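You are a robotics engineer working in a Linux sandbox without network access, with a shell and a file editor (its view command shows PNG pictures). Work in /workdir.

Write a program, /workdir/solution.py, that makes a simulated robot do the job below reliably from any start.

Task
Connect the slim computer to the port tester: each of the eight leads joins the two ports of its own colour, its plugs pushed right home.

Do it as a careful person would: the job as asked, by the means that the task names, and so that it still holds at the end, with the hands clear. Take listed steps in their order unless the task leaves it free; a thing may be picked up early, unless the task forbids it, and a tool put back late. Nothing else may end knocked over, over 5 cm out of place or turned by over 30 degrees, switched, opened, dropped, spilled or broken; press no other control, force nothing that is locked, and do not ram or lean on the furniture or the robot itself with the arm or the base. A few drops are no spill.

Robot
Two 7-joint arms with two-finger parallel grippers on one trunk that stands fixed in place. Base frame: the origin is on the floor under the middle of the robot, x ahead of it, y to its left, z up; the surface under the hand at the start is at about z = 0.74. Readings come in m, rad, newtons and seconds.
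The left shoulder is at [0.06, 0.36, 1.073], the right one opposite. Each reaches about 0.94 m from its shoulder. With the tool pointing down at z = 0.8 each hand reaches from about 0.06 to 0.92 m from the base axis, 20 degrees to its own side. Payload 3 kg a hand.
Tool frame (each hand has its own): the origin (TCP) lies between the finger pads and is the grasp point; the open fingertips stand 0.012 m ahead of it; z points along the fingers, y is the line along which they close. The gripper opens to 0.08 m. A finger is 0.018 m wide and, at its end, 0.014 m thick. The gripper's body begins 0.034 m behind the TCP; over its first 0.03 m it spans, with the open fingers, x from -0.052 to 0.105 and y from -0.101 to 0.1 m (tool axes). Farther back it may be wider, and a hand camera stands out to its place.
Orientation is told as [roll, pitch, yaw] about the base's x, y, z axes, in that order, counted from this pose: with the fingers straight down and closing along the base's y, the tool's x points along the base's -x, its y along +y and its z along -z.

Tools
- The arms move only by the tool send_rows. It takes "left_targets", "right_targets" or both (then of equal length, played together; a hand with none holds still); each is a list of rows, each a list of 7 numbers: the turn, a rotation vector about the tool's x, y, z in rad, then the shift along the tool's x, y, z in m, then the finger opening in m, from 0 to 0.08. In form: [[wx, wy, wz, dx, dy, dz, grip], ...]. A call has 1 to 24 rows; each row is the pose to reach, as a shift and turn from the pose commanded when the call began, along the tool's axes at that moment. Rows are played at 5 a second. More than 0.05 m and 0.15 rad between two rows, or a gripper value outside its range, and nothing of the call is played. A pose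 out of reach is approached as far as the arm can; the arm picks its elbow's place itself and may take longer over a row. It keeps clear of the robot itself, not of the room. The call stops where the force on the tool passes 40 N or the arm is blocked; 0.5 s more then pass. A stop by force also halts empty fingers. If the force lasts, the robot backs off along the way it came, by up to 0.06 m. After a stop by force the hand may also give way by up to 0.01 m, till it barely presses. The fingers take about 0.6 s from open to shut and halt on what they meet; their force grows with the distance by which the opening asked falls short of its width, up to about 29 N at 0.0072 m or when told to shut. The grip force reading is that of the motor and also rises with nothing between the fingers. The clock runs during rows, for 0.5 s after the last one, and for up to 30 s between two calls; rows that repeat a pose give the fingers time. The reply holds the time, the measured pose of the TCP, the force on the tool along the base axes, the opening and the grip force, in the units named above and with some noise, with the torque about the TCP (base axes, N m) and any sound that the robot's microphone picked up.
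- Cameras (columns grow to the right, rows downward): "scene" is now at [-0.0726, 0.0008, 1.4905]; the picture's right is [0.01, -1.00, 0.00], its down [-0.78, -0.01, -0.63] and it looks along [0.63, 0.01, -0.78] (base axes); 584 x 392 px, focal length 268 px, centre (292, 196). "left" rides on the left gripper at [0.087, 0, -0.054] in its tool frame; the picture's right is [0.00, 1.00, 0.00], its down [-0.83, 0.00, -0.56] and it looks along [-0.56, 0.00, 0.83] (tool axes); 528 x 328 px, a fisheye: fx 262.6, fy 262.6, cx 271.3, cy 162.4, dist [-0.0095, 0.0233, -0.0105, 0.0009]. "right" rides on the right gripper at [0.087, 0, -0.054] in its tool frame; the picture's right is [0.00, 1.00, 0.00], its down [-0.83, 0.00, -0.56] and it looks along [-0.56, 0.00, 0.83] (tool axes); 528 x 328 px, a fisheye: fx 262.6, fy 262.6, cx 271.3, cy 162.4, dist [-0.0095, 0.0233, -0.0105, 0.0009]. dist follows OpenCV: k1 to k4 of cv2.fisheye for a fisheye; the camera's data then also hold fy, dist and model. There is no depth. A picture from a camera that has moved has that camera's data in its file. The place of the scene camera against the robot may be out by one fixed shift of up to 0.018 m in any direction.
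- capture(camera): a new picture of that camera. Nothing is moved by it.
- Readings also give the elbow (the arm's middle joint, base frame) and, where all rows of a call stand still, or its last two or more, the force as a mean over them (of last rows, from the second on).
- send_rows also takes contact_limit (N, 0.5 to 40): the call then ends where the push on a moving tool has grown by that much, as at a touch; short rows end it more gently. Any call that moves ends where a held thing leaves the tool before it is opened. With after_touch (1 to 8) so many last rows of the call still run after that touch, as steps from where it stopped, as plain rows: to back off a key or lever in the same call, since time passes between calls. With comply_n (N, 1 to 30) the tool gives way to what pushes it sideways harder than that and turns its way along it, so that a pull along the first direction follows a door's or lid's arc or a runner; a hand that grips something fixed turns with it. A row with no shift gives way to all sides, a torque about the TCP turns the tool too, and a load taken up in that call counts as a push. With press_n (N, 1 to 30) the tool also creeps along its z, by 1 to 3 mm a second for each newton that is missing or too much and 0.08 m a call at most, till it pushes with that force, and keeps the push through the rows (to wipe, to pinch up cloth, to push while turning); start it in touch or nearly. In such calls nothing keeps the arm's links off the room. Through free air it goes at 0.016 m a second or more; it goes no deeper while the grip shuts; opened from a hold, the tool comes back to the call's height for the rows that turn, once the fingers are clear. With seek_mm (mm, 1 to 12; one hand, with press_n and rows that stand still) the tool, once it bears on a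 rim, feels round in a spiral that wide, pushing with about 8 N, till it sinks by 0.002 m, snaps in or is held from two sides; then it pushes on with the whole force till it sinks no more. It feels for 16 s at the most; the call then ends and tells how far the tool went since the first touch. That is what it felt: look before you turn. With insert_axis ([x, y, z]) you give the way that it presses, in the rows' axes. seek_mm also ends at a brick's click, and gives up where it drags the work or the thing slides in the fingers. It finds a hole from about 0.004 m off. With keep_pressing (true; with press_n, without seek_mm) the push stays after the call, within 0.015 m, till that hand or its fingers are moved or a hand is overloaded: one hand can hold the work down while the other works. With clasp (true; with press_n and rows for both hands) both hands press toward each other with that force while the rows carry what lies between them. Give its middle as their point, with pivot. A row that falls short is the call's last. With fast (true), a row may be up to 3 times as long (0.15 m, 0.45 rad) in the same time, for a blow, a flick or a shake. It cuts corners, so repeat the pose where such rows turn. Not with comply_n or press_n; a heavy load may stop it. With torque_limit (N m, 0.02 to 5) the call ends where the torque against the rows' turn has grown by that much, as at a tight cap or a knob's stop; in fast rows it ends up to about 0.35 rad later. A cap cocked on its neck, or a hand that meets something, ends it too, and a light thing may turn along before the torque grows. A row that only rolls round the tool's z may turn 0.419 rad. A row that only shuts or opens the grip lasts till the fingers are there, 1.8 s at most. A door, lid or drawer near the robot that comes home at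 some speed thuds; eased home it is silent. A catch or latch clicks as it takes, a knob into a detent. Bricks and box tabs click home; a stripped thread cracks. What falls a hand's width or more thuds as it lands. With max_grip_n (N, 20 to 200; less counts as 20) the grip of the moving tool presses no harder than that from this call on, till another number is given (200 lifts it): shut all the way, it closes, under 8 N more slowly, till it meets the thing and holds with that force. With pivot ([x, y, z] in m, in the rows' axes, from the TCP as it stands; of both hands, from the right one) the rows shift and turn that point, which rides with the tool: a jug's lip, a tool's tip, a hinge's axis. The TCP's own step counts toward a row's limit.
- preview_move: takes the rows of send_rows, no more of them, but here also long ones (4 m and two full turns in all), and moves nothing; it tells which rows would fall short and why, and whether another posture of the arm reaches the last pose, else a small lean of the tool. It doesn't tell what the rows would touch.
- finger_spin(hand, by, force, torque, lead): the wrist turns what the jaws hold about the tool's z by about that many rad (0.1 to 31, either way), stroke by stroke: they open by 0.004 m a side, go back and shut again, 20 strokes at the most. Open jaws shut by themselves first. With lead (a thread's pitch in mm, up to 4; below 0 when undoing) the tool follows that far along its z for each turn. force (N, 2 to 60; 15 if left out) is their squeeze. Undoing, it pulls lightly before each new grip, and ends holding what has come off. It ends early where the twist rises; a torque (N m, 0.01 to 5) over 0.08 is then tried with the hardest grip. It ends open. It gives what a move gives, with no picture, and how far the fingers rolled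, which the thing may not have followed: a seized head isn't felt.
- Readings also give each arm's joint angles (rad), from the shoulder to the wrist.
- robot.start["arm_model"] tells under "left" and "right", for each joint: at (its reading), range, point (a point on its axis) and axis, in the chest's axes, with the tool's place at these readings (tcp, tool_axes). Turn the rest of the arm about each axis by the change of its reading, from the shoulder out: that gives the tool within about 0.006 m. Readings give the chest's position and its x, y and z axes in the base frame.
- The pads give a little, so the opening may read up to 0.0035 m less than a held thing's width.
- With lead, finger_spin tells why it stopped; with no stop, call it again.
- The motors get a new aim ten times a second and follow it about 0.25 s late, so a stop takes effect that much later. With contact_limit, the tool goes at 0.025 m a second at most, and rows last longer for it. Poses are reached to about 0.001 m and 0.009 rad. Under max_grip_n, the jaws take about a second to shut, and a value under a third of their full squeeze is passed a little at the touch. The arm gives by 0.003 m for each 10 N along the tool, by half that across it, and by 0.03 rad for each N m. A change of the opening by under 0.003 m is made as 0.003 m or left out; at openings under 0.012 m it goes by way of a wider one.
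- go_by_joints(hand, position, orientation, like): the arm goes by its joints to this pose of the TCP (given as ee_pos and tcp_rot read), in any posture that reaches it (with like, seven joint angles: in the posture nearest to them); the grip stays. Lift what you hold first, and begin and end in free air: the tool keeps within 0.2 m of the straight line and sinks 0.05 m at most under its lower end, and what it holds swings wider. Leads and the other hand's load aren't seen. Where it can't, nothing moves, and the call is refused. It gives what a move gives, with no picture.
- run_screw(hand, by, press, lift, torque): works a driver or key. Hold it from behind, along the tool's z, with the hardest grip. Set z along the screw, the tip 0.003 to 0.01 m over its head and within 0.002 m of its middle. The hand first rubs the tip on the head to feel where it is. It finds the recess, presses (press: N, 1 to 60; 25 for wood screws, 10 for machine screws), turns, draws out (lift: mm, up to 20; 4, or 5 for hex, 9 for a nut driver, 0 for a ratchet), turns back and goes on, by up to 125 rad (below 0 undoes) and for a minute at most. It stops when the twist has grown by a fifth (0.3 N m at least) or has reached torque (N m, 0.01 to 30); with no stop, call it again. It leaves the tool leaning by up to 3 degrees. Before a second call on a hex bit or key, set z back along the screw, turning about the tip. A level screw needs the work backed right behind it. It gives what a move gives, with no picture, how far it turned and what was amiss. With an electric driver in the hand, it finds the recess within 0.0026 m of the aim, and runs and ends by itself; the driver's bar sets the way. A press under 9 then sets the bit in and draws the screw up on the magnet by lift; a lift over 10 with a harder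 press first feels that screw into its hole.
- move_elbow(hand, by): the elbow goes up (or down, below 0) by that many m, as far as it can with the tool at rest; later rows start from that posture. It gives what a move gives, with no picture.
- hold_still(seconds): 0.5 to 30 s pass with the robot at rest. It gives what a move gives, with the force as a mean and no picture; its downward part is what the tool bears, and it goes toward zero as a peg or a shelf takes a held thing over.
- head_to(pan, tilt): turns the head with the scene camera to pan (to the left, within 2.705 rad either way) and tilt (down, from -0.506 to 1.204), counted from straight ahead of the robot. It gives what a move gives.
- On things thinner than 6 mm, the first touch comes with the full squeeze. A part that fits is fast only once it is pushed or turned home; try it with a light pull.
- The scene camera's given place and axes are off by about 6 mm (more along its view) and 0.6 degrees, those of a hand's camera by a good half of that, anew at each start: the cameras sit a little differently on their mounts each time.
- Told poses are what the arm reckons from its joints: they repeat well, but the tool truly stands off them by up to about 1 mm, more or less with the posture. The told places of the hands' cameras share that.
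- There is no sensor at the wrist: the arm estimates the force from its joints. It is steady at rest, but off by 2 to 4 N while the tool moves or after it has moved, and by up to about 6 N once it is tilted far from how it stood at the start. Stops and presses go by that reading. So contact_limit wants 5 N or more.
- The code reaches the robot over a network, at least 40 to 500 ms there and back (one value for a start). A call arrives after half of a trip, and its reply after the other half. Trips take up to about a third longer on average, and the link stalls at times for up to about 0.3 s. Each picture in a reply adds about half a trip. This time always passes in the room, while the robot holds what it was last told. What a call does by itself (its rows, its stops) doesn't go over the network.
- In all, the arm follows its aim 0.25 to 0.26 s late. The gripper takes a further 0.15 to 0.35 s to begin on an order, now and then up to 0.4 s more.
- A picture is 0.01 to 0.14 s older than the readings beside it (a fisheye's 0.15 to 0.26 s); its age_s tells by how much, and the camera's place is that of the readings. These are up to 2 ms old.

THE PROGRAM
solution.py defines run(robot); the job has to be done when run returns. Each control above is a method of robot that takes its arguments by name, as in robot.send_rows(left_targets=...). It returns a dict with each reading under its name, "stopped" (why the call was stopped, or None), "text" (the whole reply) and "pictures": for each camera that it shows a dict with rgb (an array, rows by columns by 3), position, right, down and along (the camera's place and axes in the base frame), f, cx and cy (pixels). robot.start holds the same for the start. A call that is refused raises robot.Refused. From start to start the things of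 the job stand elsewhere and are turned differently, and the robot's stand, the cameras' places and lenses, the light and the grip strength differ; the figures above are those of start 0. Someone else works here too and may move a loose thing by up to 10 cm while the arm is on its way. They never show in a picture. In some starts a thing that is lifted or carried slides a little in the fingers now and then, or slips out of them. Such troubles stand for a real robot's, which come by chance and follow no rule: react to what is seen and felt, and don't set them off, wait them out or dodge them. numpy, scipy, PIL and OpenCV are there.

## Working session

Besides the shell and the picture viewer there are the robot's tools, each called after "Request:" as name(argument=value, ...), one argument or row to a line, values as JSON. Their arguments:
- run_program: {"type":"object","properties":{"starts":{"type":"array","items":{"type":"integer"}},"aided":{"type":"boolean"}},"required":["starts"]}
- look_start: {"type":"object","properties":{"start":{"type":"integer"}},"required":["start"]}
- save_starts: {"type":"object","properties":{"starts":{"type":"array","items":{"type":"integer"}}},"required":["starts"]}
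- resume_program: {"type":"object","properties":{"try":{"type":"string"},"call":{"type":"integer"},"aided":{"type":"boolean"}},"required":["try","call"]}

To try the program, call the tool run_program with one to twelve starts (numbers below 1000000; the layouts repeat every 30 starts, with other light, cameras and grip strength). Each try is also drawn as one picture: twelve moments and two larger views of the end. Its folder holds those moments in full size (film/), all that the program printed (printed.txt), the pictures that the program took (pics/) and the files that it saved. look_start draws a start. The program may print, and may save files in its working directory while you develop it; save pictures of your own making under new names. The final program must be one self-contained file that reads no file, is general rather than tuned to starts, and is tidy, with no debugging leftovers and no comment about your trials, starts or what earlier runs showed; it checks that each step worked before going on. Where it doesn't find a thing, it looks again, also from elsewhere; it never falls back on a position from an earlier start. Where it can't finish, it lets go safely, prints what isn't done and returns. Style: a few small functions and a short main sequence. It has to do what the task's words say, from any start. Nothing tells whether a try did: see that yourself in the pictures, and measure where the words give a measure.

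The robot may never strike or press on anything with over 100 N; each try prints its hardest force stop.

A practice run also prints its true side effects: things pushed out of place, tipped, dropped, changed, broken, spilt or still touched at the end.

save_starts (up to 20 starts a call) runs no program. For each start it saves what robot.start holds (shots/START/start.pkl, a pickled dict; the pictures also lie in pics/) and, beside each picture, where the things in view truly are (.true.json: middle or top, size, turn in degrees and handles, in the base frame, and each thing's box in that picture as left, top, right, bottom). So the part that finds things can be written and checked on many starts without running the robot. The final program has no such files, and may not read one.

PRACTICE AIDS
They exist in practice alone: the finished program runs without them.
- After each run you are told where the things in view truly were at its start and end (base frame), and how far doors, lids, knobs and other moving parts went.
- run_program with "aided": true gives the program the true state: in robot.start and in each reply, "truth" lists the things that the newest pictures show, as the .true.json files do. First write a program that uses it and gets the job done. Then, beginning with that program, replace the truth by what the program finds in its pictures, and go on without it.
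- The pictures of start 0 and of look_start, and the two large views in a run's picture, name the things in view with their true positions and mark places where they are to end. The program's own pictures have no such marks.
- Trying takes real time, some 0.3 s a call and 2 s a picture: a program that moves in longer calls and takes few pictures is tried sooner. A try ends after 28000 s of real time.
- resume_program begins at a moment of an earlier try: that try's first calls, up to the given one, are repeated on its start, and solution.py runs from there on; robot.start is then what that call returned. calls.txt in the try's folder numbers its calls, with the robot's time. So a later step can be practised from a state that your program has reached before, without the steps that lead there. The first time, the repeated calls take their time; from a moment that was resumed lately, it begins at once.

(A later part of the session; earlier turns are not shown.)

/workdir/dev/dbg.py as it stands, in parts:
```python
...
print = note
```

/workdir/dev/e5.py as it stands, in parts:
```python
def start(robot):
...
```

View /workdir/start0/pics/000_scene.png

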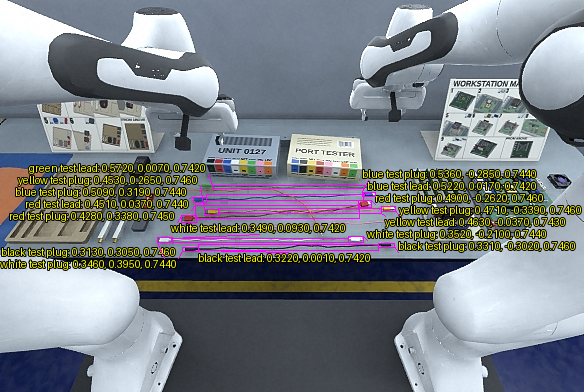

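```bash
cd /workdir; cat dev/t_plan.py; cat dev/t_plugs.py; python3 - <<'E'
import pickle
P=pickle.load(open('runs/008_start31/pics.pkl','rb'))
for k,p in P.items(): print(k,p.get('side'),p.get('tcp'),p.get('rot'))
E
ls runs/008_start31 runs/009_start31 runs/010_start31
```

```text
import pickle,time,sys
exec(open('tmp/lib.py').read())
B=pickle.load(open('tmp/boxes.pkl','rb'))
RK={30:'R2',31:'R',32:'R',33:'R',34:'R',35:'R',36:'R',37:'R2',38:'R2',39:'R2',40:'R',41:'R'}
ims=[]
for s in map(int,sys.argv[1:]):
    P=pickle.load(open(f'runs/008_start{s}/pics.pkl','rb'))
    bl,br=B[s,'L'][0],B[s,RK[s]][0]
    x0=(bl[0,3]+br[0,3])/2; y0=(bl[1,3]+br[1,3])/2; st=.00125
    fr=pose(x0,y0,TABLE+.004)
    hid=np.zeros((328,528),bool)
    a=Plan(View(P['L2'],np.zeros(6)),fr,(-.36,.06),(0,.56),st,hid).rgb
    b=Plan(View(P['R2'],np.zeros(6)),fr,(-.36,.06),(-.56,0),st,hid).rgb
    im=np.hstack([b,a]).astype(np.uint8).copy()
    for bx in (bl,br):
        for d,c in ((0,(255,0,0)),(.105,(255,0,255))):
            p=local(fr,place(level(bx),[(0.05,.133,0),(-d,.133,0),(-d,-.133,0),(0.05,-.133,0)]))
            cv2.polylines(im,[np.stack([(p[:,1]+.56)/st,(p[:,0]+.36)/st],1).astype(np.int32)],False,c,1)
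    im=im[::-1,::-1].copy(); cv2.putText(im,f"{s} x0={x0:.2f} y0={y0:.2f}",(5,25),0,.7,(255,255,0),2); ims.append(im)
cv2.imwrite('tmp/a.png',np.vstack([np.hstack(ims[i:i+2]) for i in range(0,len(ims),2)])[...,::-1])
import pickle,time,sys
for f in ('p1_core','p2_box','p3_plug'): exec(open(f'dev/{f}.py').read())
np.set_printoptions(precision=3,suppress=True,linewidth=170)
B=pickle.load(open('tmp/boxes.pkl','rb'))
RK={30:'R2',31:'R',32:'R',33:'R',34:'R',35:'R',36:'R',37:'R2',38:'R2',39:'R2',40:'R',41:'R'}
ims=[]
for s in map(int,sys.argv[1:]):
    P=pickle.load(open(f'runs/008_start{s}/pics.pkl','rb'))
    bl,br=B[s,'L'][0],B[s,RK[s]][0]
    x0=(bl[0,3]+br[0,3])/2; y0=(bl[1,3]+br[1,3])/2; st=.001
    fr=pose(x0,y0,TABLE+.007); row=[]
    for k,ys in (('R2',(-.54,-.08)),('L2',(.08,.54))):
        t=time.time(); v=View(P[k],np.zeros(6)); tool=pose(*P[k]['tcp'],*P[k]['rot'])
        h=np.zeros(v.rgb.shape[:2],bool)
        for b in (bl,br): h|=hidden_by(v,b,[0,BOX_DEPTH],np.linspace(-.135,.135,5),[-PORT_HEIGHT+.004,TOP])
        for sg in (1,-1): h|=hidden_by(v,tool,[-.011,.011],sg*np.array([.038,.068]),[-.014,.03])
        pl=Plan(v,fr,(-.33,.06),ys,st,h); pg=find_plugs(pl,COLOURS); t=time.time()-t
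        im=(pl.rgb*(0.5+.5*pl.seen[...,None])).astype(np.uint8)
        tints=np.array([k.tint for k in KINDS.values()]); tints[0]=(0,1.4,1.4)
        im2=np.uint8(np.clip(pl.like@tints*170,0,255))
        im=np.ascontiguousarray(im[::-1,::-1]); im2=np.ascontiguousarray(im2[::-1,::-1])
        for p in pg:
            kd=KINDS[p.colour]
            q=local(fr,place(p.frame,[(0,kd.width/2,0),(-kd.body,kd.width/2,0),(-kd.body,-kd.width/2,0),(0,-kd.width/2,0),(kd.tip,0,0)]))
            uv=np.stack([im.shape[1]-1-(q[:,1]-ys[0])/st,im.shape[0]-1-(q[:,0]+.33)/st],1)
            cv2.polylines(im,[np.int32(uv*8)],True,(255,0,255),1,cv2.LINE_AA,3)
            cv2.putText(im,f'{p.colour[:3]}{p.score:.2f}',tuple(np.int32(uv[0]+(-20,-12))),0,.4,(0,0,0),1)
        row.append((im,im2))
    im=np.hstack([row[1][0],row[0][0],row[1][1],row[0][1]]); cv2.putText(im,f'{s} {t:.1f}s',(5,25),0,.8,(255,255,0),2); ims.append(im)
cv2.imwrite('tmp/a.png',np.vstack(ims)[...,::-1])
L None [0.4197, 0.2001, 1.0002] [0.0, 0.0, 0.0]
R None [0.4194, -0.2001, 1.0] [0.0, 0.0, 0.0]
L2 None [0.5001, 0.3003, 0.9399] [0.0, 0.0, 0.0]
R2 None [0.4995, -0.3001, 0.9396] [0.0, 0.0, 0.0]
runs/008_start31:
calls.txt
film
film.png
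pics
pics.pkl
printed.txt
solution.py

runs/009_start31:
calls.txt
film
film.png
log.txt
pics
pics.pkl
printed.txt
solution.py
state.pkl

runs/010_start31:
calls.txt
film
film.png
log.txt
pics
pics.pkl
printed.txt
rec.pkl
solution.py
state.pkl
```

```bash
cd /workdir; python3 - <<'E'
import cv2,numpy as np,pickle
ims=[]
for s in range(12):
    st=pickle.load(open(f'shots/{s}/start.pkl','rb'))
    im=st['pictures']['scene']['rgb'][110:290,110:480]
    im=cv2.resize(im,None,fx=1.7,fy=1.7,interpolation=cv2.INTER_CUBIC); cv2.putText(im,str(s),(10,25),0,0.8,(255,255,0),2); ims.append(im)
cv2.imwrite('tmp/a.png',np.vstack([np.hstack(ims[i:i+3]) for i in range(0,12,3)])[...,::-1])
E
```

```text
(no output)
```

View /workdir/tmp/a.png

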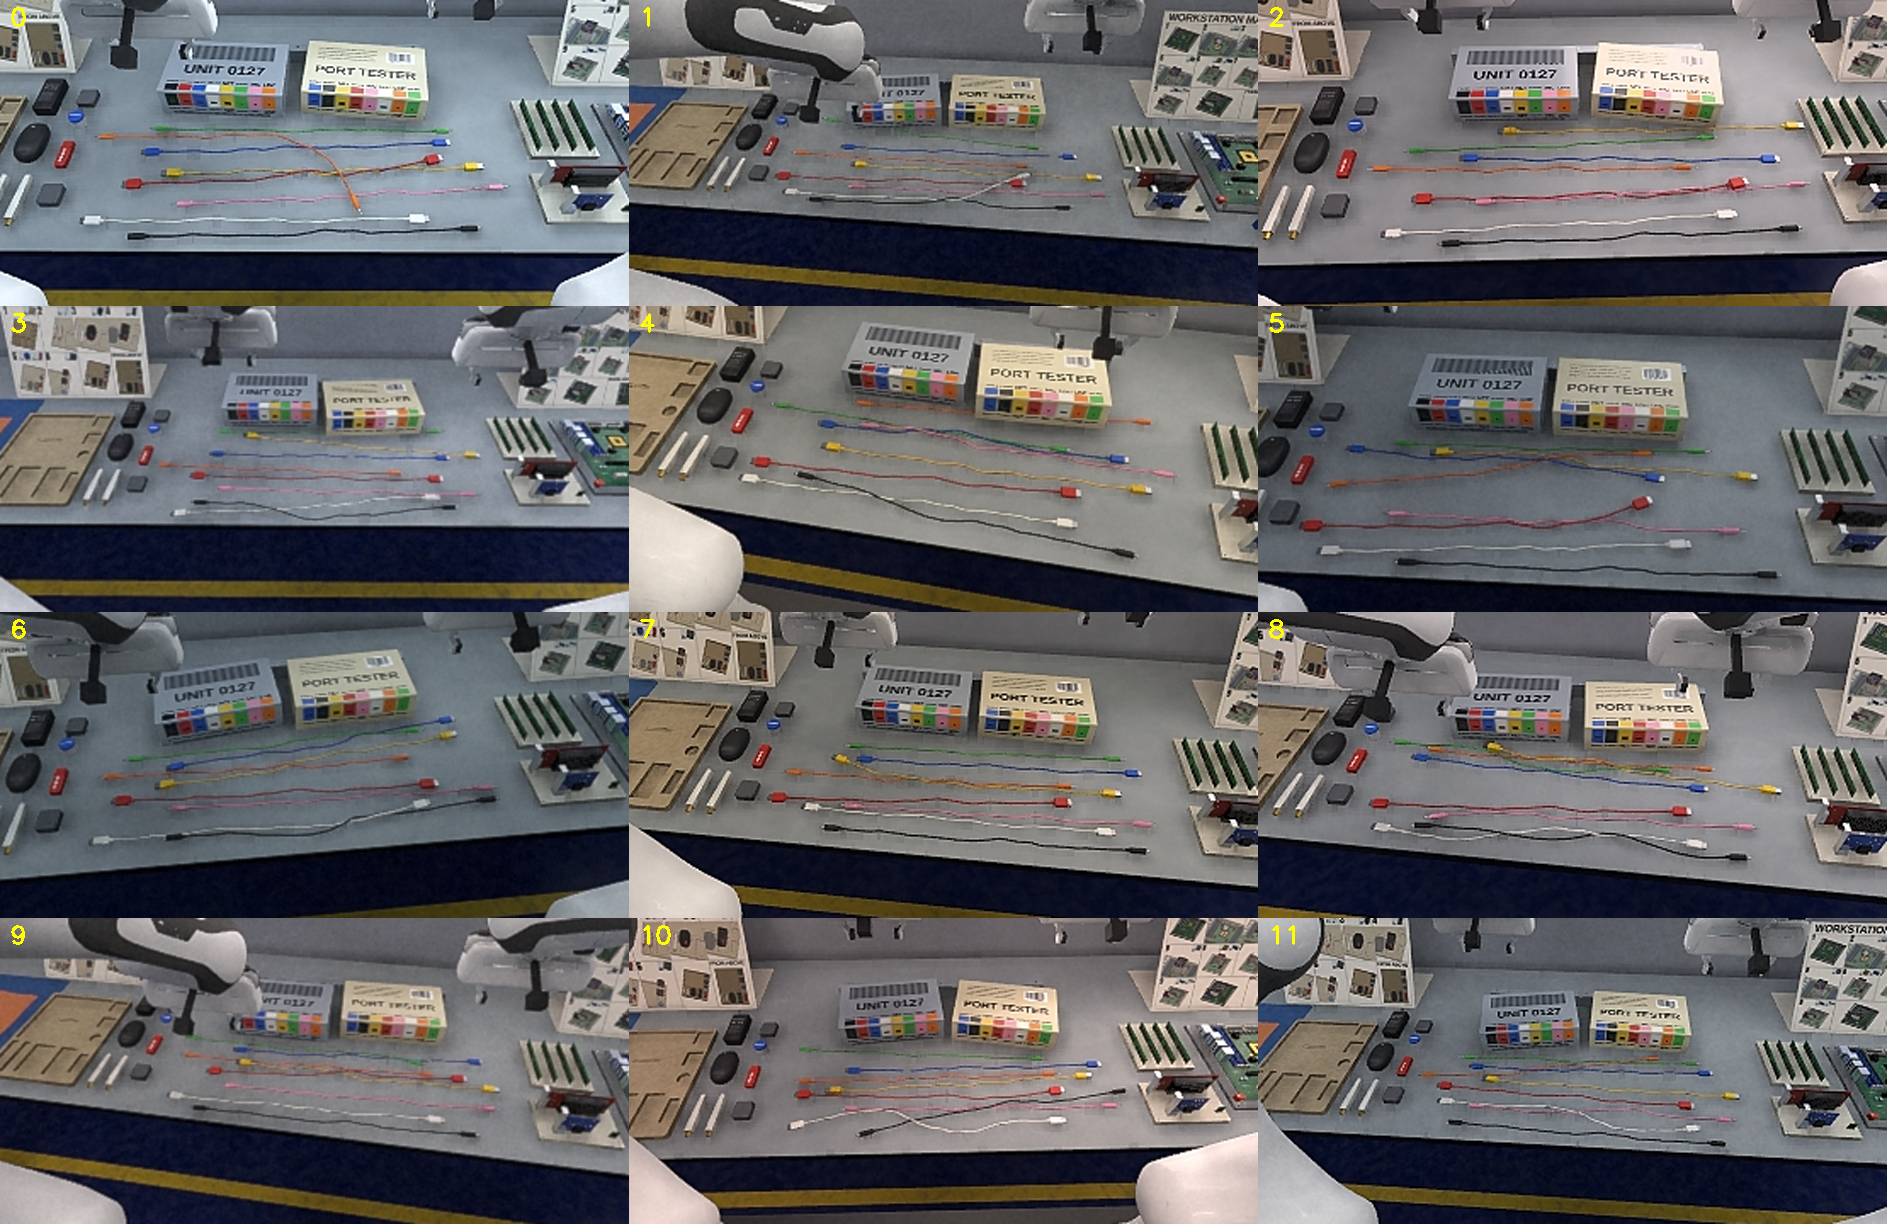

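```bash
cd /workdir; cat dev/e5.py; cut -c1-170 runs/014_start60/log.txt | head -150
```

```text
def start(robot):
    hands = [Hand(robot, side) for side in ("left", "right")]
    move({h: [pose(0.5, h.out * 0.36, TABLE + 0.28)] for h in hands})
    for h in hands:
        study_box(h)
        h.go(pose(0.5, h.out * 0.36, TABLE + 0.28))
    _pk.dump({h.side: (h.mount, h.box, h.order) for h in hands}, open("state.pkl", "wb"))
    return hands

def rel(h, tag):
    inv = np.linalg.inv(h.port(h.held.colour))
    p, a = inv @ h.tool @ h.held.frame, inv @ h.aim @ h.held.frame
    print("  ", tag, "aim", np.round(a[:3, 3] * 1000, 1), "is", np.round(p[:3, 3] * 1000, 1), "F", np.round(h.force @ h.box[:3, :3], 1), "w", h.width)

def refit(h):
    home = h.port(h.held.colour) @ np.linalg.inv(h.held.frame)
    h.go(raised(home @ pose(-0.025), 0.065), rest=2)
    b, n = fit_box(h.look(), h.box, [3e-3, 3e-3, 1e-3, 2e-3, 2e-3, 0.02])
    print("refit", n, np.round(between(h.box, b) * 1000, 1))
    if n > 70: h.box = b

def reach(h, goal, step=0.02):
    h.go(goal, step=step, rest=2)
    e = between(h.tool, goal)
    h.go(h.aim @ twist(e), rest=2)
    print("reach", np.round(e * 1000, 1), np.round(between(h.tool, goal) * 1000, 1))

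def take(h, hands, q, overlap, tips=0.002):
    h.grip = 0.06
    h.go(pose(*q.frame[:2, 3], TABLE + 0.13, yaw=heading(q.frame)))
    f = examine(h, hands, q); print("plug", f.colour, h.numbers(f.frame), f.score)
    f = settled(f); kind = KINDS[f.colour]
    mid = place(f.frame, (overlap - kind.body - FINGER_WIDE / 2, 0, 0))
    at = pose(*mid[:2], mid[2] - kind.height / 2 + FINGER_TIP + tips, yaw=heading(f.frame))
    h.grip = kind.width + 0.008
    h.go(raised(at, 0.075)); reach(h, raised(at, 0.015))
    h.go(raised(h.aim, -0.015), step=0.005, rest=1); print("down", between(at, h.tool) * 1000, h.force)
    h.grip = 0; h.go(h.aim, rest=4)
    x, _, z, _, pitch, _ = h.numbers(np.linalg.inv(h.tool) @ f.frame)
    h.held = Plug(f.colour, pose(x, 0, z, pitch=pitch), 1)
    print("took", h.width, h.force, x, z, pitch)
    h.picture()
    h.go(raised(h.aim, 0.02), step=0.01); h.go(raised(h.aim, 0.09))

def push(h, limit):
    axis, idle, snapped = h.box[:3, 0], h.force, False
    for _ in range(8):
        short = limit - (idle - h.force) @ axis
        if short < 2: break
        r = h.go(pose(*(axis * short / 2800)) @ h.aim, step=0.002, rest=1); rel(h, "push")
        snapped |= "snap" in r["text"]
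        if "snap" in r["text"] and not _STATE.get("keys"): _STATE["keys"] = 1; print({k: v for k, v in r.items() if k not in ("text", "pictures")})
        if r["stopped"]: break
    return snapped

def take2(h, hands, q, overlap, tips):
    h.grip = 0.06
    h.go(pose(*q.frame[:2, 3], TABLE + 0.13, yaw=heading(q.frame)))
    f = examine(h, hands, q); print("plug", f.colour, h.numbers(f.frame), f.score)
    f = settled(f); kind = KINDS[f.colour]
    mid = place(f.frame, (overlap - kind.body - FINGER_WIDE / 2, 0, 0))
    at = pose(*mid[:2], mid[2] - kind.height / 2 + FINGER_TIP + tips, yaw=heading(f.frame))
    h.grip = max(0.012, (kind.width if overlap > 0 else 0.007) + 0.006)
    h.go(raised(at, 0.075)); h.go(raised(at, 0.015), step=0.02)
    h.go(at, step=0.005, rest=1); print("down", between(at, h.tool) * 1000, h.force)
    h.grip = 0; h.go(h.aim, rest=3)
    x, _, z, _, pitch, _ = h.numbers(np.linalg.inv(h.tool) @ f.frame)
    h.held = Plug(f.colour, pose(x, 0, z, pitch=pitch), 1)
    print("took", h.width, h.force, x, z, pitch)
    h.picture()
    h.go(raised(h.aim, 0.02), step=0.01); h.go(raised(h.aim, 0.09))

def run(robot):
    hands = start(robot)
    plugs = survey(hands, hands)
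    move({g: [pose(0.5, g.out * 0.42, TABLE + 0.25)] for g in hands})
    L, R = hands
    for h, c, overlap, tips, dy in ((L, "white", 0.012, .002, 0), (L, "blue", 0.012, .002, 0.0005), (L, "yellow", 0.012, .004, -.0005), (L, "red", -0.001, .004, 0), (L, "black", -0.001, .002, 0),
                                (R, "red", 0.012, .004, 0), (R, "yellow", -0.001, .004, 0), (R, "pink", 0.012, .002, 0), (R, "white", -0.001, .0015, 0)):
        if h is R and c == "red":
            L.go(pose(0.5, 0.42, TABLE + 0.25)); plugs = survey([R], hands)
        q = [p for p in plugs if p.colour == c and p.frame[1, 3] * h.out > 0 and p.score > 1.1]
        if not q: print("no", c); continue
        take2(h, hands, q[0], overlap, tips)
        if h.width < 0.002: continue
        refit(h)
        home = h.port(c) @ pose(y=dy) @ np.linalg.inv(h.held.frame); tip = KINDS[c].tip
        h.go(home @ pose(-tip - 0.003), step=0.02, rest=1); rel(h, "front"); h.picture()
        push(h, 19)
        h.go(h.tool); rel(h, "eased")
        h.grip = max(0.012, h.width + 0.0031)
        h.go(h.aim, rest=3); rel(h, "open"); h.picture()
        h.go(h.aim @ pose(-0.014), step=0.004); rel(h, "back"); h.go(raised(h.aim, 0.05), rest=2); h.picture(); h.go(raised(h.aim, 0.06))
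[17 t=20 p8] left 3.8239682 blabluwhioragrepinredyel [ 0.0017  0.0024 -0.0054 -0.0059  0.0009  0.0114] [ 0.6325  0.1516  0.7946 -0.0016  0.008  -0.0654] 0.325398993476039
[34 t=42 p16] right 5.3362985 blublayelredpinwhioragre [ 0.0013 -0.0012 -0.0001 -0.0033  0.008  -0.0079] [ 0.6089 -0.1231  0.7818  0.0008  0.0031 -0.1061] 0.1633239681753
[46 t=58 p21]    reply: left hand out of reach, approached as far as the arm can: row 2 (row 2: joint 4 at its end (1 is at the shoulder); short by 0.008 m and 0.0 rad)
[47 t=58 p22] plug white [0.3451 0.4078 0.7493 0.0625 0.0038 1.5794] 0.84375
[50 t=62 p22] down [-0.1834 -7.4158  2.2657  3.0016 -1.9976  1.6038] [-0.5 -1.7  8.1]
[51 t=64 p22]    reply: stopped in row 1 (left hand): the force on the tool passed its limit at 40 N (the readings are from after the stop); the commanded pose is now the
[51 t=64 p22] took 0.0021 [-2.4 -1.8  6.7] 0.025467627017883743 -0.012247244078532615 0.005805250948193841
[59 t=70 p25] plug blue [ 0.5079  0.3321  0.7489 -0.0016  0.021   1.6058] 0.890625
[62 t=75 p25] down [ 0.387   0.1602 -0.6484  0.0032 -3.      2.1552] [-0.3  0.4  0.1]
[63 t=76 p25] took 0.0148 [-0.3  0.2  0. ] 0.024578806906937145 -0.009450490150939128 0.024006494682625723
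[68 t=82 p27] refit 8 [-4.1  0.8  2.1  1.6 -0.1 22.8]
[69 t=84 p27]    front aim [-12.    0.5  -0.3] is [-13.8   1.5  -1.2] F [-9.2  1.   2.7] w 0.0156
[71 t=86 p28]    push aim [-5.2  0.5 -0.3] is [-10.1   1.3  -3.9] F [-17.2   1.1  -2.6] w 0.0156
[72 t=87 p28]    push aim [-1.3  0.5 -0.3] is [-7.9  1.5 -4.3] F [-22.5   1.5  -1.4] w 0.0156
[73 t=88 p28]    push aim [ 0.7  0.5 -0.3] is [-7.   2.1 -3.8] F [-24.5   2.   -0.2] w 0.0156
[74 t=89 p28]    push aim [ 2.1  0.5 -0.3] is [-6.7  2.1 -3.9] F [-29.3   2.8   0.5] w 0.0156
[75 t=90 p28]    eased aim [-6.7  2.1 -3.9] is [-6.7  3.  -4.6] F [-1.2  0.3 -0.4] w 0.0156
[76 t=91 p28]    open aim [-6.7  2.1 -3.9] is [-6.7  2.8 -4.6] F [-0.8  0.3 -0.6] w 0.0187
[78 t=93 p29]    back aim [-20.7   2.   -4. ] is [-20.7   2.5  -4.6] F [ 0.6  0.6 -0.3] w 0.0187
[86 t=101 p32] plug yellow [ 0.4527  0.2746  0.7524  0.0288 -0.0048  1.6115] 0.875
[89 t=105 p32] down [ 0.9568  0.2379 -0.5702  2.0025  1.9975 -2.491 ] [-0.6  0.9  0.3]
[90 t=107 p32] took 0.014 [-0.6  0.6  0.2] 0.02106127705503147 -0.00888233694184104 -0.00676708168750384
[95 t=113 p34] refit 5 [-2.8 -0.7  1.   0.1  0.1 16.9]
[96 t=115 p34]    front aim [-17.   -0.5   0.1] is [-18.2  -0.3   1.5] F [-7.1 -0.7  7.5] w 0.0146
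[98 t=116 p35]    push aim [-10.2  -0.5   0.1] is [-15.1  -1.5  -1.9] F [-18.2   0.1   3.5] w 0.0146
[99 t=118 p35]    push aim [-7.4 -0.5  0.1] is [-12.8  -2.2  -2.2] F [-18.6  -2.4   3.3] w 0.0146
[100 t=119 p35]    push aim [-4.7 -0.5  0.1] is [-9.7 -2.7 -2.3] F [-19.7  -1.8   4.7] w 0.0146
[101 t=120 p35]    push aim [-2.4 -0.5  0.1] is [-8.2 -2.9 -2.3] F [-18.5  -1.9   1.2] w 0.0146
[102 t=121 p35]    push aim [ 0.3 -0.5  0.1] is [-3.5 -2.4 -2.4] F [-15.8  -3.6   2.3] w 0.0146
[103 t=122 p35]    push aim [ 4.  -0.5  0.1] is [ 0.1 -1.9 -2.2] F [-15.9  -2.6   1.8] w 0.0146
[104 t=123 p35]    push aim [ 7.7 -0.5  0.1] is [ 1.2 -2.1 -2.7] F [-23.5  -1.5   3. ] w 0.0146
[105 t=124 p35]    push aim [ 8.6 -0.5  0.1] is [ 1.4 -2.2 -3.1] F [-26.2  -0.1   2.1] w 0.0146
[106 t=125 p35]    eased aim [ 1.4 -2.2 -3.1] is [ 1.  -1.8 -4.5] F [-6.3 -0.1  1.9] w 0.0146
[107 t=127 p35]    open aim [ 1.4 -2.2 -3.1] is [ 0.9 -1.8 -4.7] F [-1.6  0.5  0.8] w 0.0177
[109 t=128 p36]    back aim [-12.6  -2.2  -2.9] is [-12.1  -0.8  -3.8] F [-0.3  1.   0.6] w 0.0177
[117 t=137 p39] plug red [ 0.4261  0.3514  0.7503 -0.0019  0.0039  1.6613] 0.890625
[120 t=142 p39] down [ 0.7351  0.1001 -0.5145  2.0007 -1.9993  0.721 ] [-0.1  0.9  1.2]
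[121 t=143 p39] took 0.0 [-1.1 -0.2  4.2] 0.03715190709165411 -0.011108863608205066 0.0059210941390235305
[128 t=151 p41]    reply: left hand out of reach, approached as far as the arm can: row 2 (row 2: joint 4 at its end (1 is at the shoulder); short by 0.039 m and 0.017 ra
[129 t=151 p42] plug black [0.3125 0.3198 0.75   0.0011 0.0403 1.595 ] 0.875
[132 t=155 p42] down [ -1.486  -39.2767  -0.5993   7.0149  -1.9473  15.0558] [ 0.4  0.6 -0.3]
[133 t=157 p42] took 0.0 [ 0.4  0.5 -0.3] 0.04202169344673928 -0.009368342602995239 0.042235547033390164
[146 t=174 p47] plug red [ 0.4916 -0.2674  0.7455  0.0101  0.0244 -1.3752] 0.90625
[149 t=178 p47] down [-0.0224 -0.5922  0.8     2.     -0.0038 -3.8231] [-0.7 -0.1  0.2]
[150 t=179 p47] took 0.0192 [-1.4 -0.3  0.3] 0.025019987592110493 -0.011201353256733548 7.646251404924698e-06
[155 t=185 p49] refit 108 [-0.2 -0.1 -0.7 -1.6  8.5  1.1]
[156 t=186 p49]    front aim [-12.   0.  -0.] is [-12.4  -1.1  -0. ] F [-0.6 -0.4 -0.3] w 0.0192
[158 t=188 p50]    push aim [-5.2  0.  -0. ] is [-6.3 -0.7  0.3] F [-6.6 -1.   1.5] w 0.0192
[159 t=189 p50]    push aim [-0.6  0.  -0. ] is [-4.5 -0.2  0.3] F [-11.9  -1.    2.6] w 0.0192
[160 t=191 p50]    reply: heard: snap
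[160 t=191 p50]    push aim [ 2.1  0.  -0. ] is [-0.3 -0.2  0.3] F [-9.4 -1.3  1.4] w 0.0192
[160 t=191 p50] {'stopped': None, 'time': 190.6, 'left_ee_pos': [0.5377, 0.4225, 0.9891], 'left_tcp_rot': [0.0, 0.004, 0.016], 'left_wrist_force': [0.1, 0.4, -0.8], 'left
[161 t=192 p50]    push aim [ 5.8  0.  -0. ] is [ 0.5 -0.1  0.3] F [-16.9  -2.8   5.2] w 0.0192
[162 t=193 p50]    push aim [ 6.7  0.  -0. ] is [ 0.5 -0.1  0.3] F [-19.1  -3.2   4.4] w 0.0192
[163 t=194 p50]    eased aim [ 0.5 -0.1  0.3] is [ 0.5 -0.1  0.3] F [-2.8  1.7 -0.3] w 0.0192
[164 t=195 p50]    open aim [ 0.5 -0.1  0.3] is [ 0.7 -0.4  0.4] F [-1.8 -0.4 -0.1] w 0.0224
[166 t=196 p51]    back aim [-13.5  -0.1   0.3] is [-13.1  -0.2   1. ] F [-0.9 -0.2 -0.6] w 0.0224
[174 t=205 p54] plug yellow [ 0.4712 -0.335   0.7471  0.0041 -0.0224 -1.5229] 0.8828125
[177 t=209 p54] down [ 0.2136  0.103   0.4     4.0082  3.9918 -4.1151] [0.4 0.1 1.2]
[178 t=210 p54] took 0.0057 [ 0.5 -0.1  1.2] 0.03472595605821516 -0.009761273378093516 -0.003983505773005769
[183 t=216 p56] refit 107 [ 0.5  0.2  0.7  2.2 -3.3  0. ]
[184 t=218 p56]    front aim [-17.   -0.    0.1] is [-16.8  -0.2  -0. ] F [-1.1 -0.2  0.1] w 0.0057
[186 t=219 p57]    push aim [-10.2   0.    0.1] is [-11.1  -0.5  -0. ] F [-5.   0.3  0.5] w 0.0057
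[187 t=221 p57]    push aim [-4.8  0.   0.1] is [-6.6 -0.4 -0.7] F [-7.7  0.4  0.4] w 0.0057
[188 t=222 p57]    push aim [-0.4  0.   0.1] is [-5.   0.1 -1.8] F [-15.2  -0.5   1.3] w 0.0057
[189 t=223 p57]    push aim [1.3 0.  0.1] is [-4.9  0.2 -1.9] F [-18.3  -1.4   2.1] w 0.0057
[190 t=224 p57]    eased aim [-4.9  0.2 -1.9] is [-4.9  0.2 -1.8] F [-3.8 -0.2  0.9] w 0.0057
[191 t=226 p57]    open aim [-4.9  0.2 -1.9] is [-5.1  0.1 -2. ] F [-3.4  0.1  0.1] w 0.012
[193 t=227 p58]    back aim [-18.9   0.3  -1.7] is [-18.6   0.3  -1.7] F [ 0.7 -0.4 -0.2] w 0.0117
[201 t=235 p61] plug pink [ 0.4242 -0.3882  0.7452 -0.0002 -0.0065 -1.5055] 0.859375
[204 t=240 p61] down [ 0.6108 -0.0387 -0.4    -2.991  -4.0067  4.488 ] [-1.2 -0.7  1.3]
[205 t=242 p61] took 0.0088 [-1.1 -0.8  1.2] 0.022263467283252403 -0.008566266693289304 0.002985933530161189
[210 t=247 p63] refit 90 [-0.3 -0.2  0.  -1.8 -1.9 -1.5]
[211 t=249 p63]    front aim [-17.    0.   -0.1] is [-17.2  -0.4  -0.1] F [-1.1 -0.5 -0.5] w 0.0088
[213 t=251 p64]    push aim [-10.2   0.   -0.1] is [-10.7  -0.1  -0.2] F [-3.7 -0.9 -0. ] w 0.0088
[214 t=252 p64]    push aim [-4.3 -0.  -0.1] is [-6.1 -0.4 -0.1] F [-6.5 -1.   0.7] w 0.0088
[215 t=253 p64]    push aim [ 0.5  0.  -0.1] is [-4.  -0.1 -1. ] F [-14.6  -2.2   3.2] w 0.0088
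[216 t=254 p64]    reply: heard: snap
[216 t=254 p64]    push aim [ 2.5 -0.  -0.1] is [-0.4 -0.3 -0.8] F [-8.6 -1.6  0.1] w 0.0088
[217 t=256 p64]    push aim [ 6.6  0.  -0.1] is [ 0.5 -0.2 -0.7] F [-17.5  -2.7   3.1] w 0.0088
[218 t=257 p64]    push aim [ 7.6 -0.  -0.1] is [ 0.5 -0.1 -0.8] F [-20.1  -3.4   3.7] w 0.0088
[219 t=257 p64]    eased aim [ 0.5 -0.1 -0.8] is [ 0.5 -0.1 -0.8] F [-2.1 -0.6  1.6] w 0.0088
[220 t=259 p64]    open aim [ 0.5 -0.1 -0.8] is [ 0.6 -0.1 -0.8] F [ 0.  -1.4  0.5] w 0.0117
[222 t=260 p65]    back aim [-13.5  -0.1  -0.7] is [-13.1  -0.4  -0.7] F [-0.5  0.1  0.5] w 0.0117
[230 t=269 p68] plug white [ 0.3518 -0.2238  0.7446  0.0242  0.0584 -1.5618] 0.8671875
[233 t=274 p68] down [ 0.4694  0.4274 -0.164  -2.0018  1.9982  1.8373] [-0.6 -0.2  0. ]
[234 t=276 p68] took 0.0057 [-0.4 -0.4 -0.2] 0.03748691524487746 -0.010981784376476678 0.05645093680043445
[239 t=282 p70] refit 91 [-0.2 -0.  -0.6 -0.4 -0.7 -0.5]
[240 t=284 p70]    front aim [-12.    0.   -0.7] is [-12.3  -0.5  -0.5] F [-0.8 -0.2 -0.9] w 0.0057
[242 t=286 p71]    push aim [-5.2 -0.  -0.7] is [-7.2 -0.1 -1. ] F [-6.6 -0.2 -0.6] w 0.0057
[243 t=287 p71]    push aim [-0.5  0.  -0.7] is [-6.6 -0.2 -3.6] F [-17.7  -2.2  -0.2] w 0.0057
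[244 t=288 p71]    push aim [ 0.3  0.  -0.7] is [-6.4 -0.3 -4. ] F [-19.4  -1.8  -2. ] w 0.0057
[245 t=289 p71]    eased aim [-6.4 -0.3 -4. ] is [-6.7 -0.3 -3.8] F [-3.6 -0.5  0.2] w 0.0057
[246 t=290 p71]    open aim [-6.4 -0.3 -4. ] is [-6.6 -0.3 -4.1] F [-4.5 -0.8 -0.2] w 0.0117
[248 t=292 p72]    back aim [-20.4  -0.3  -4.6] is [-20.5  -0.3  -4.7] F [0.1 0.2 0.7] w 0.0117
```

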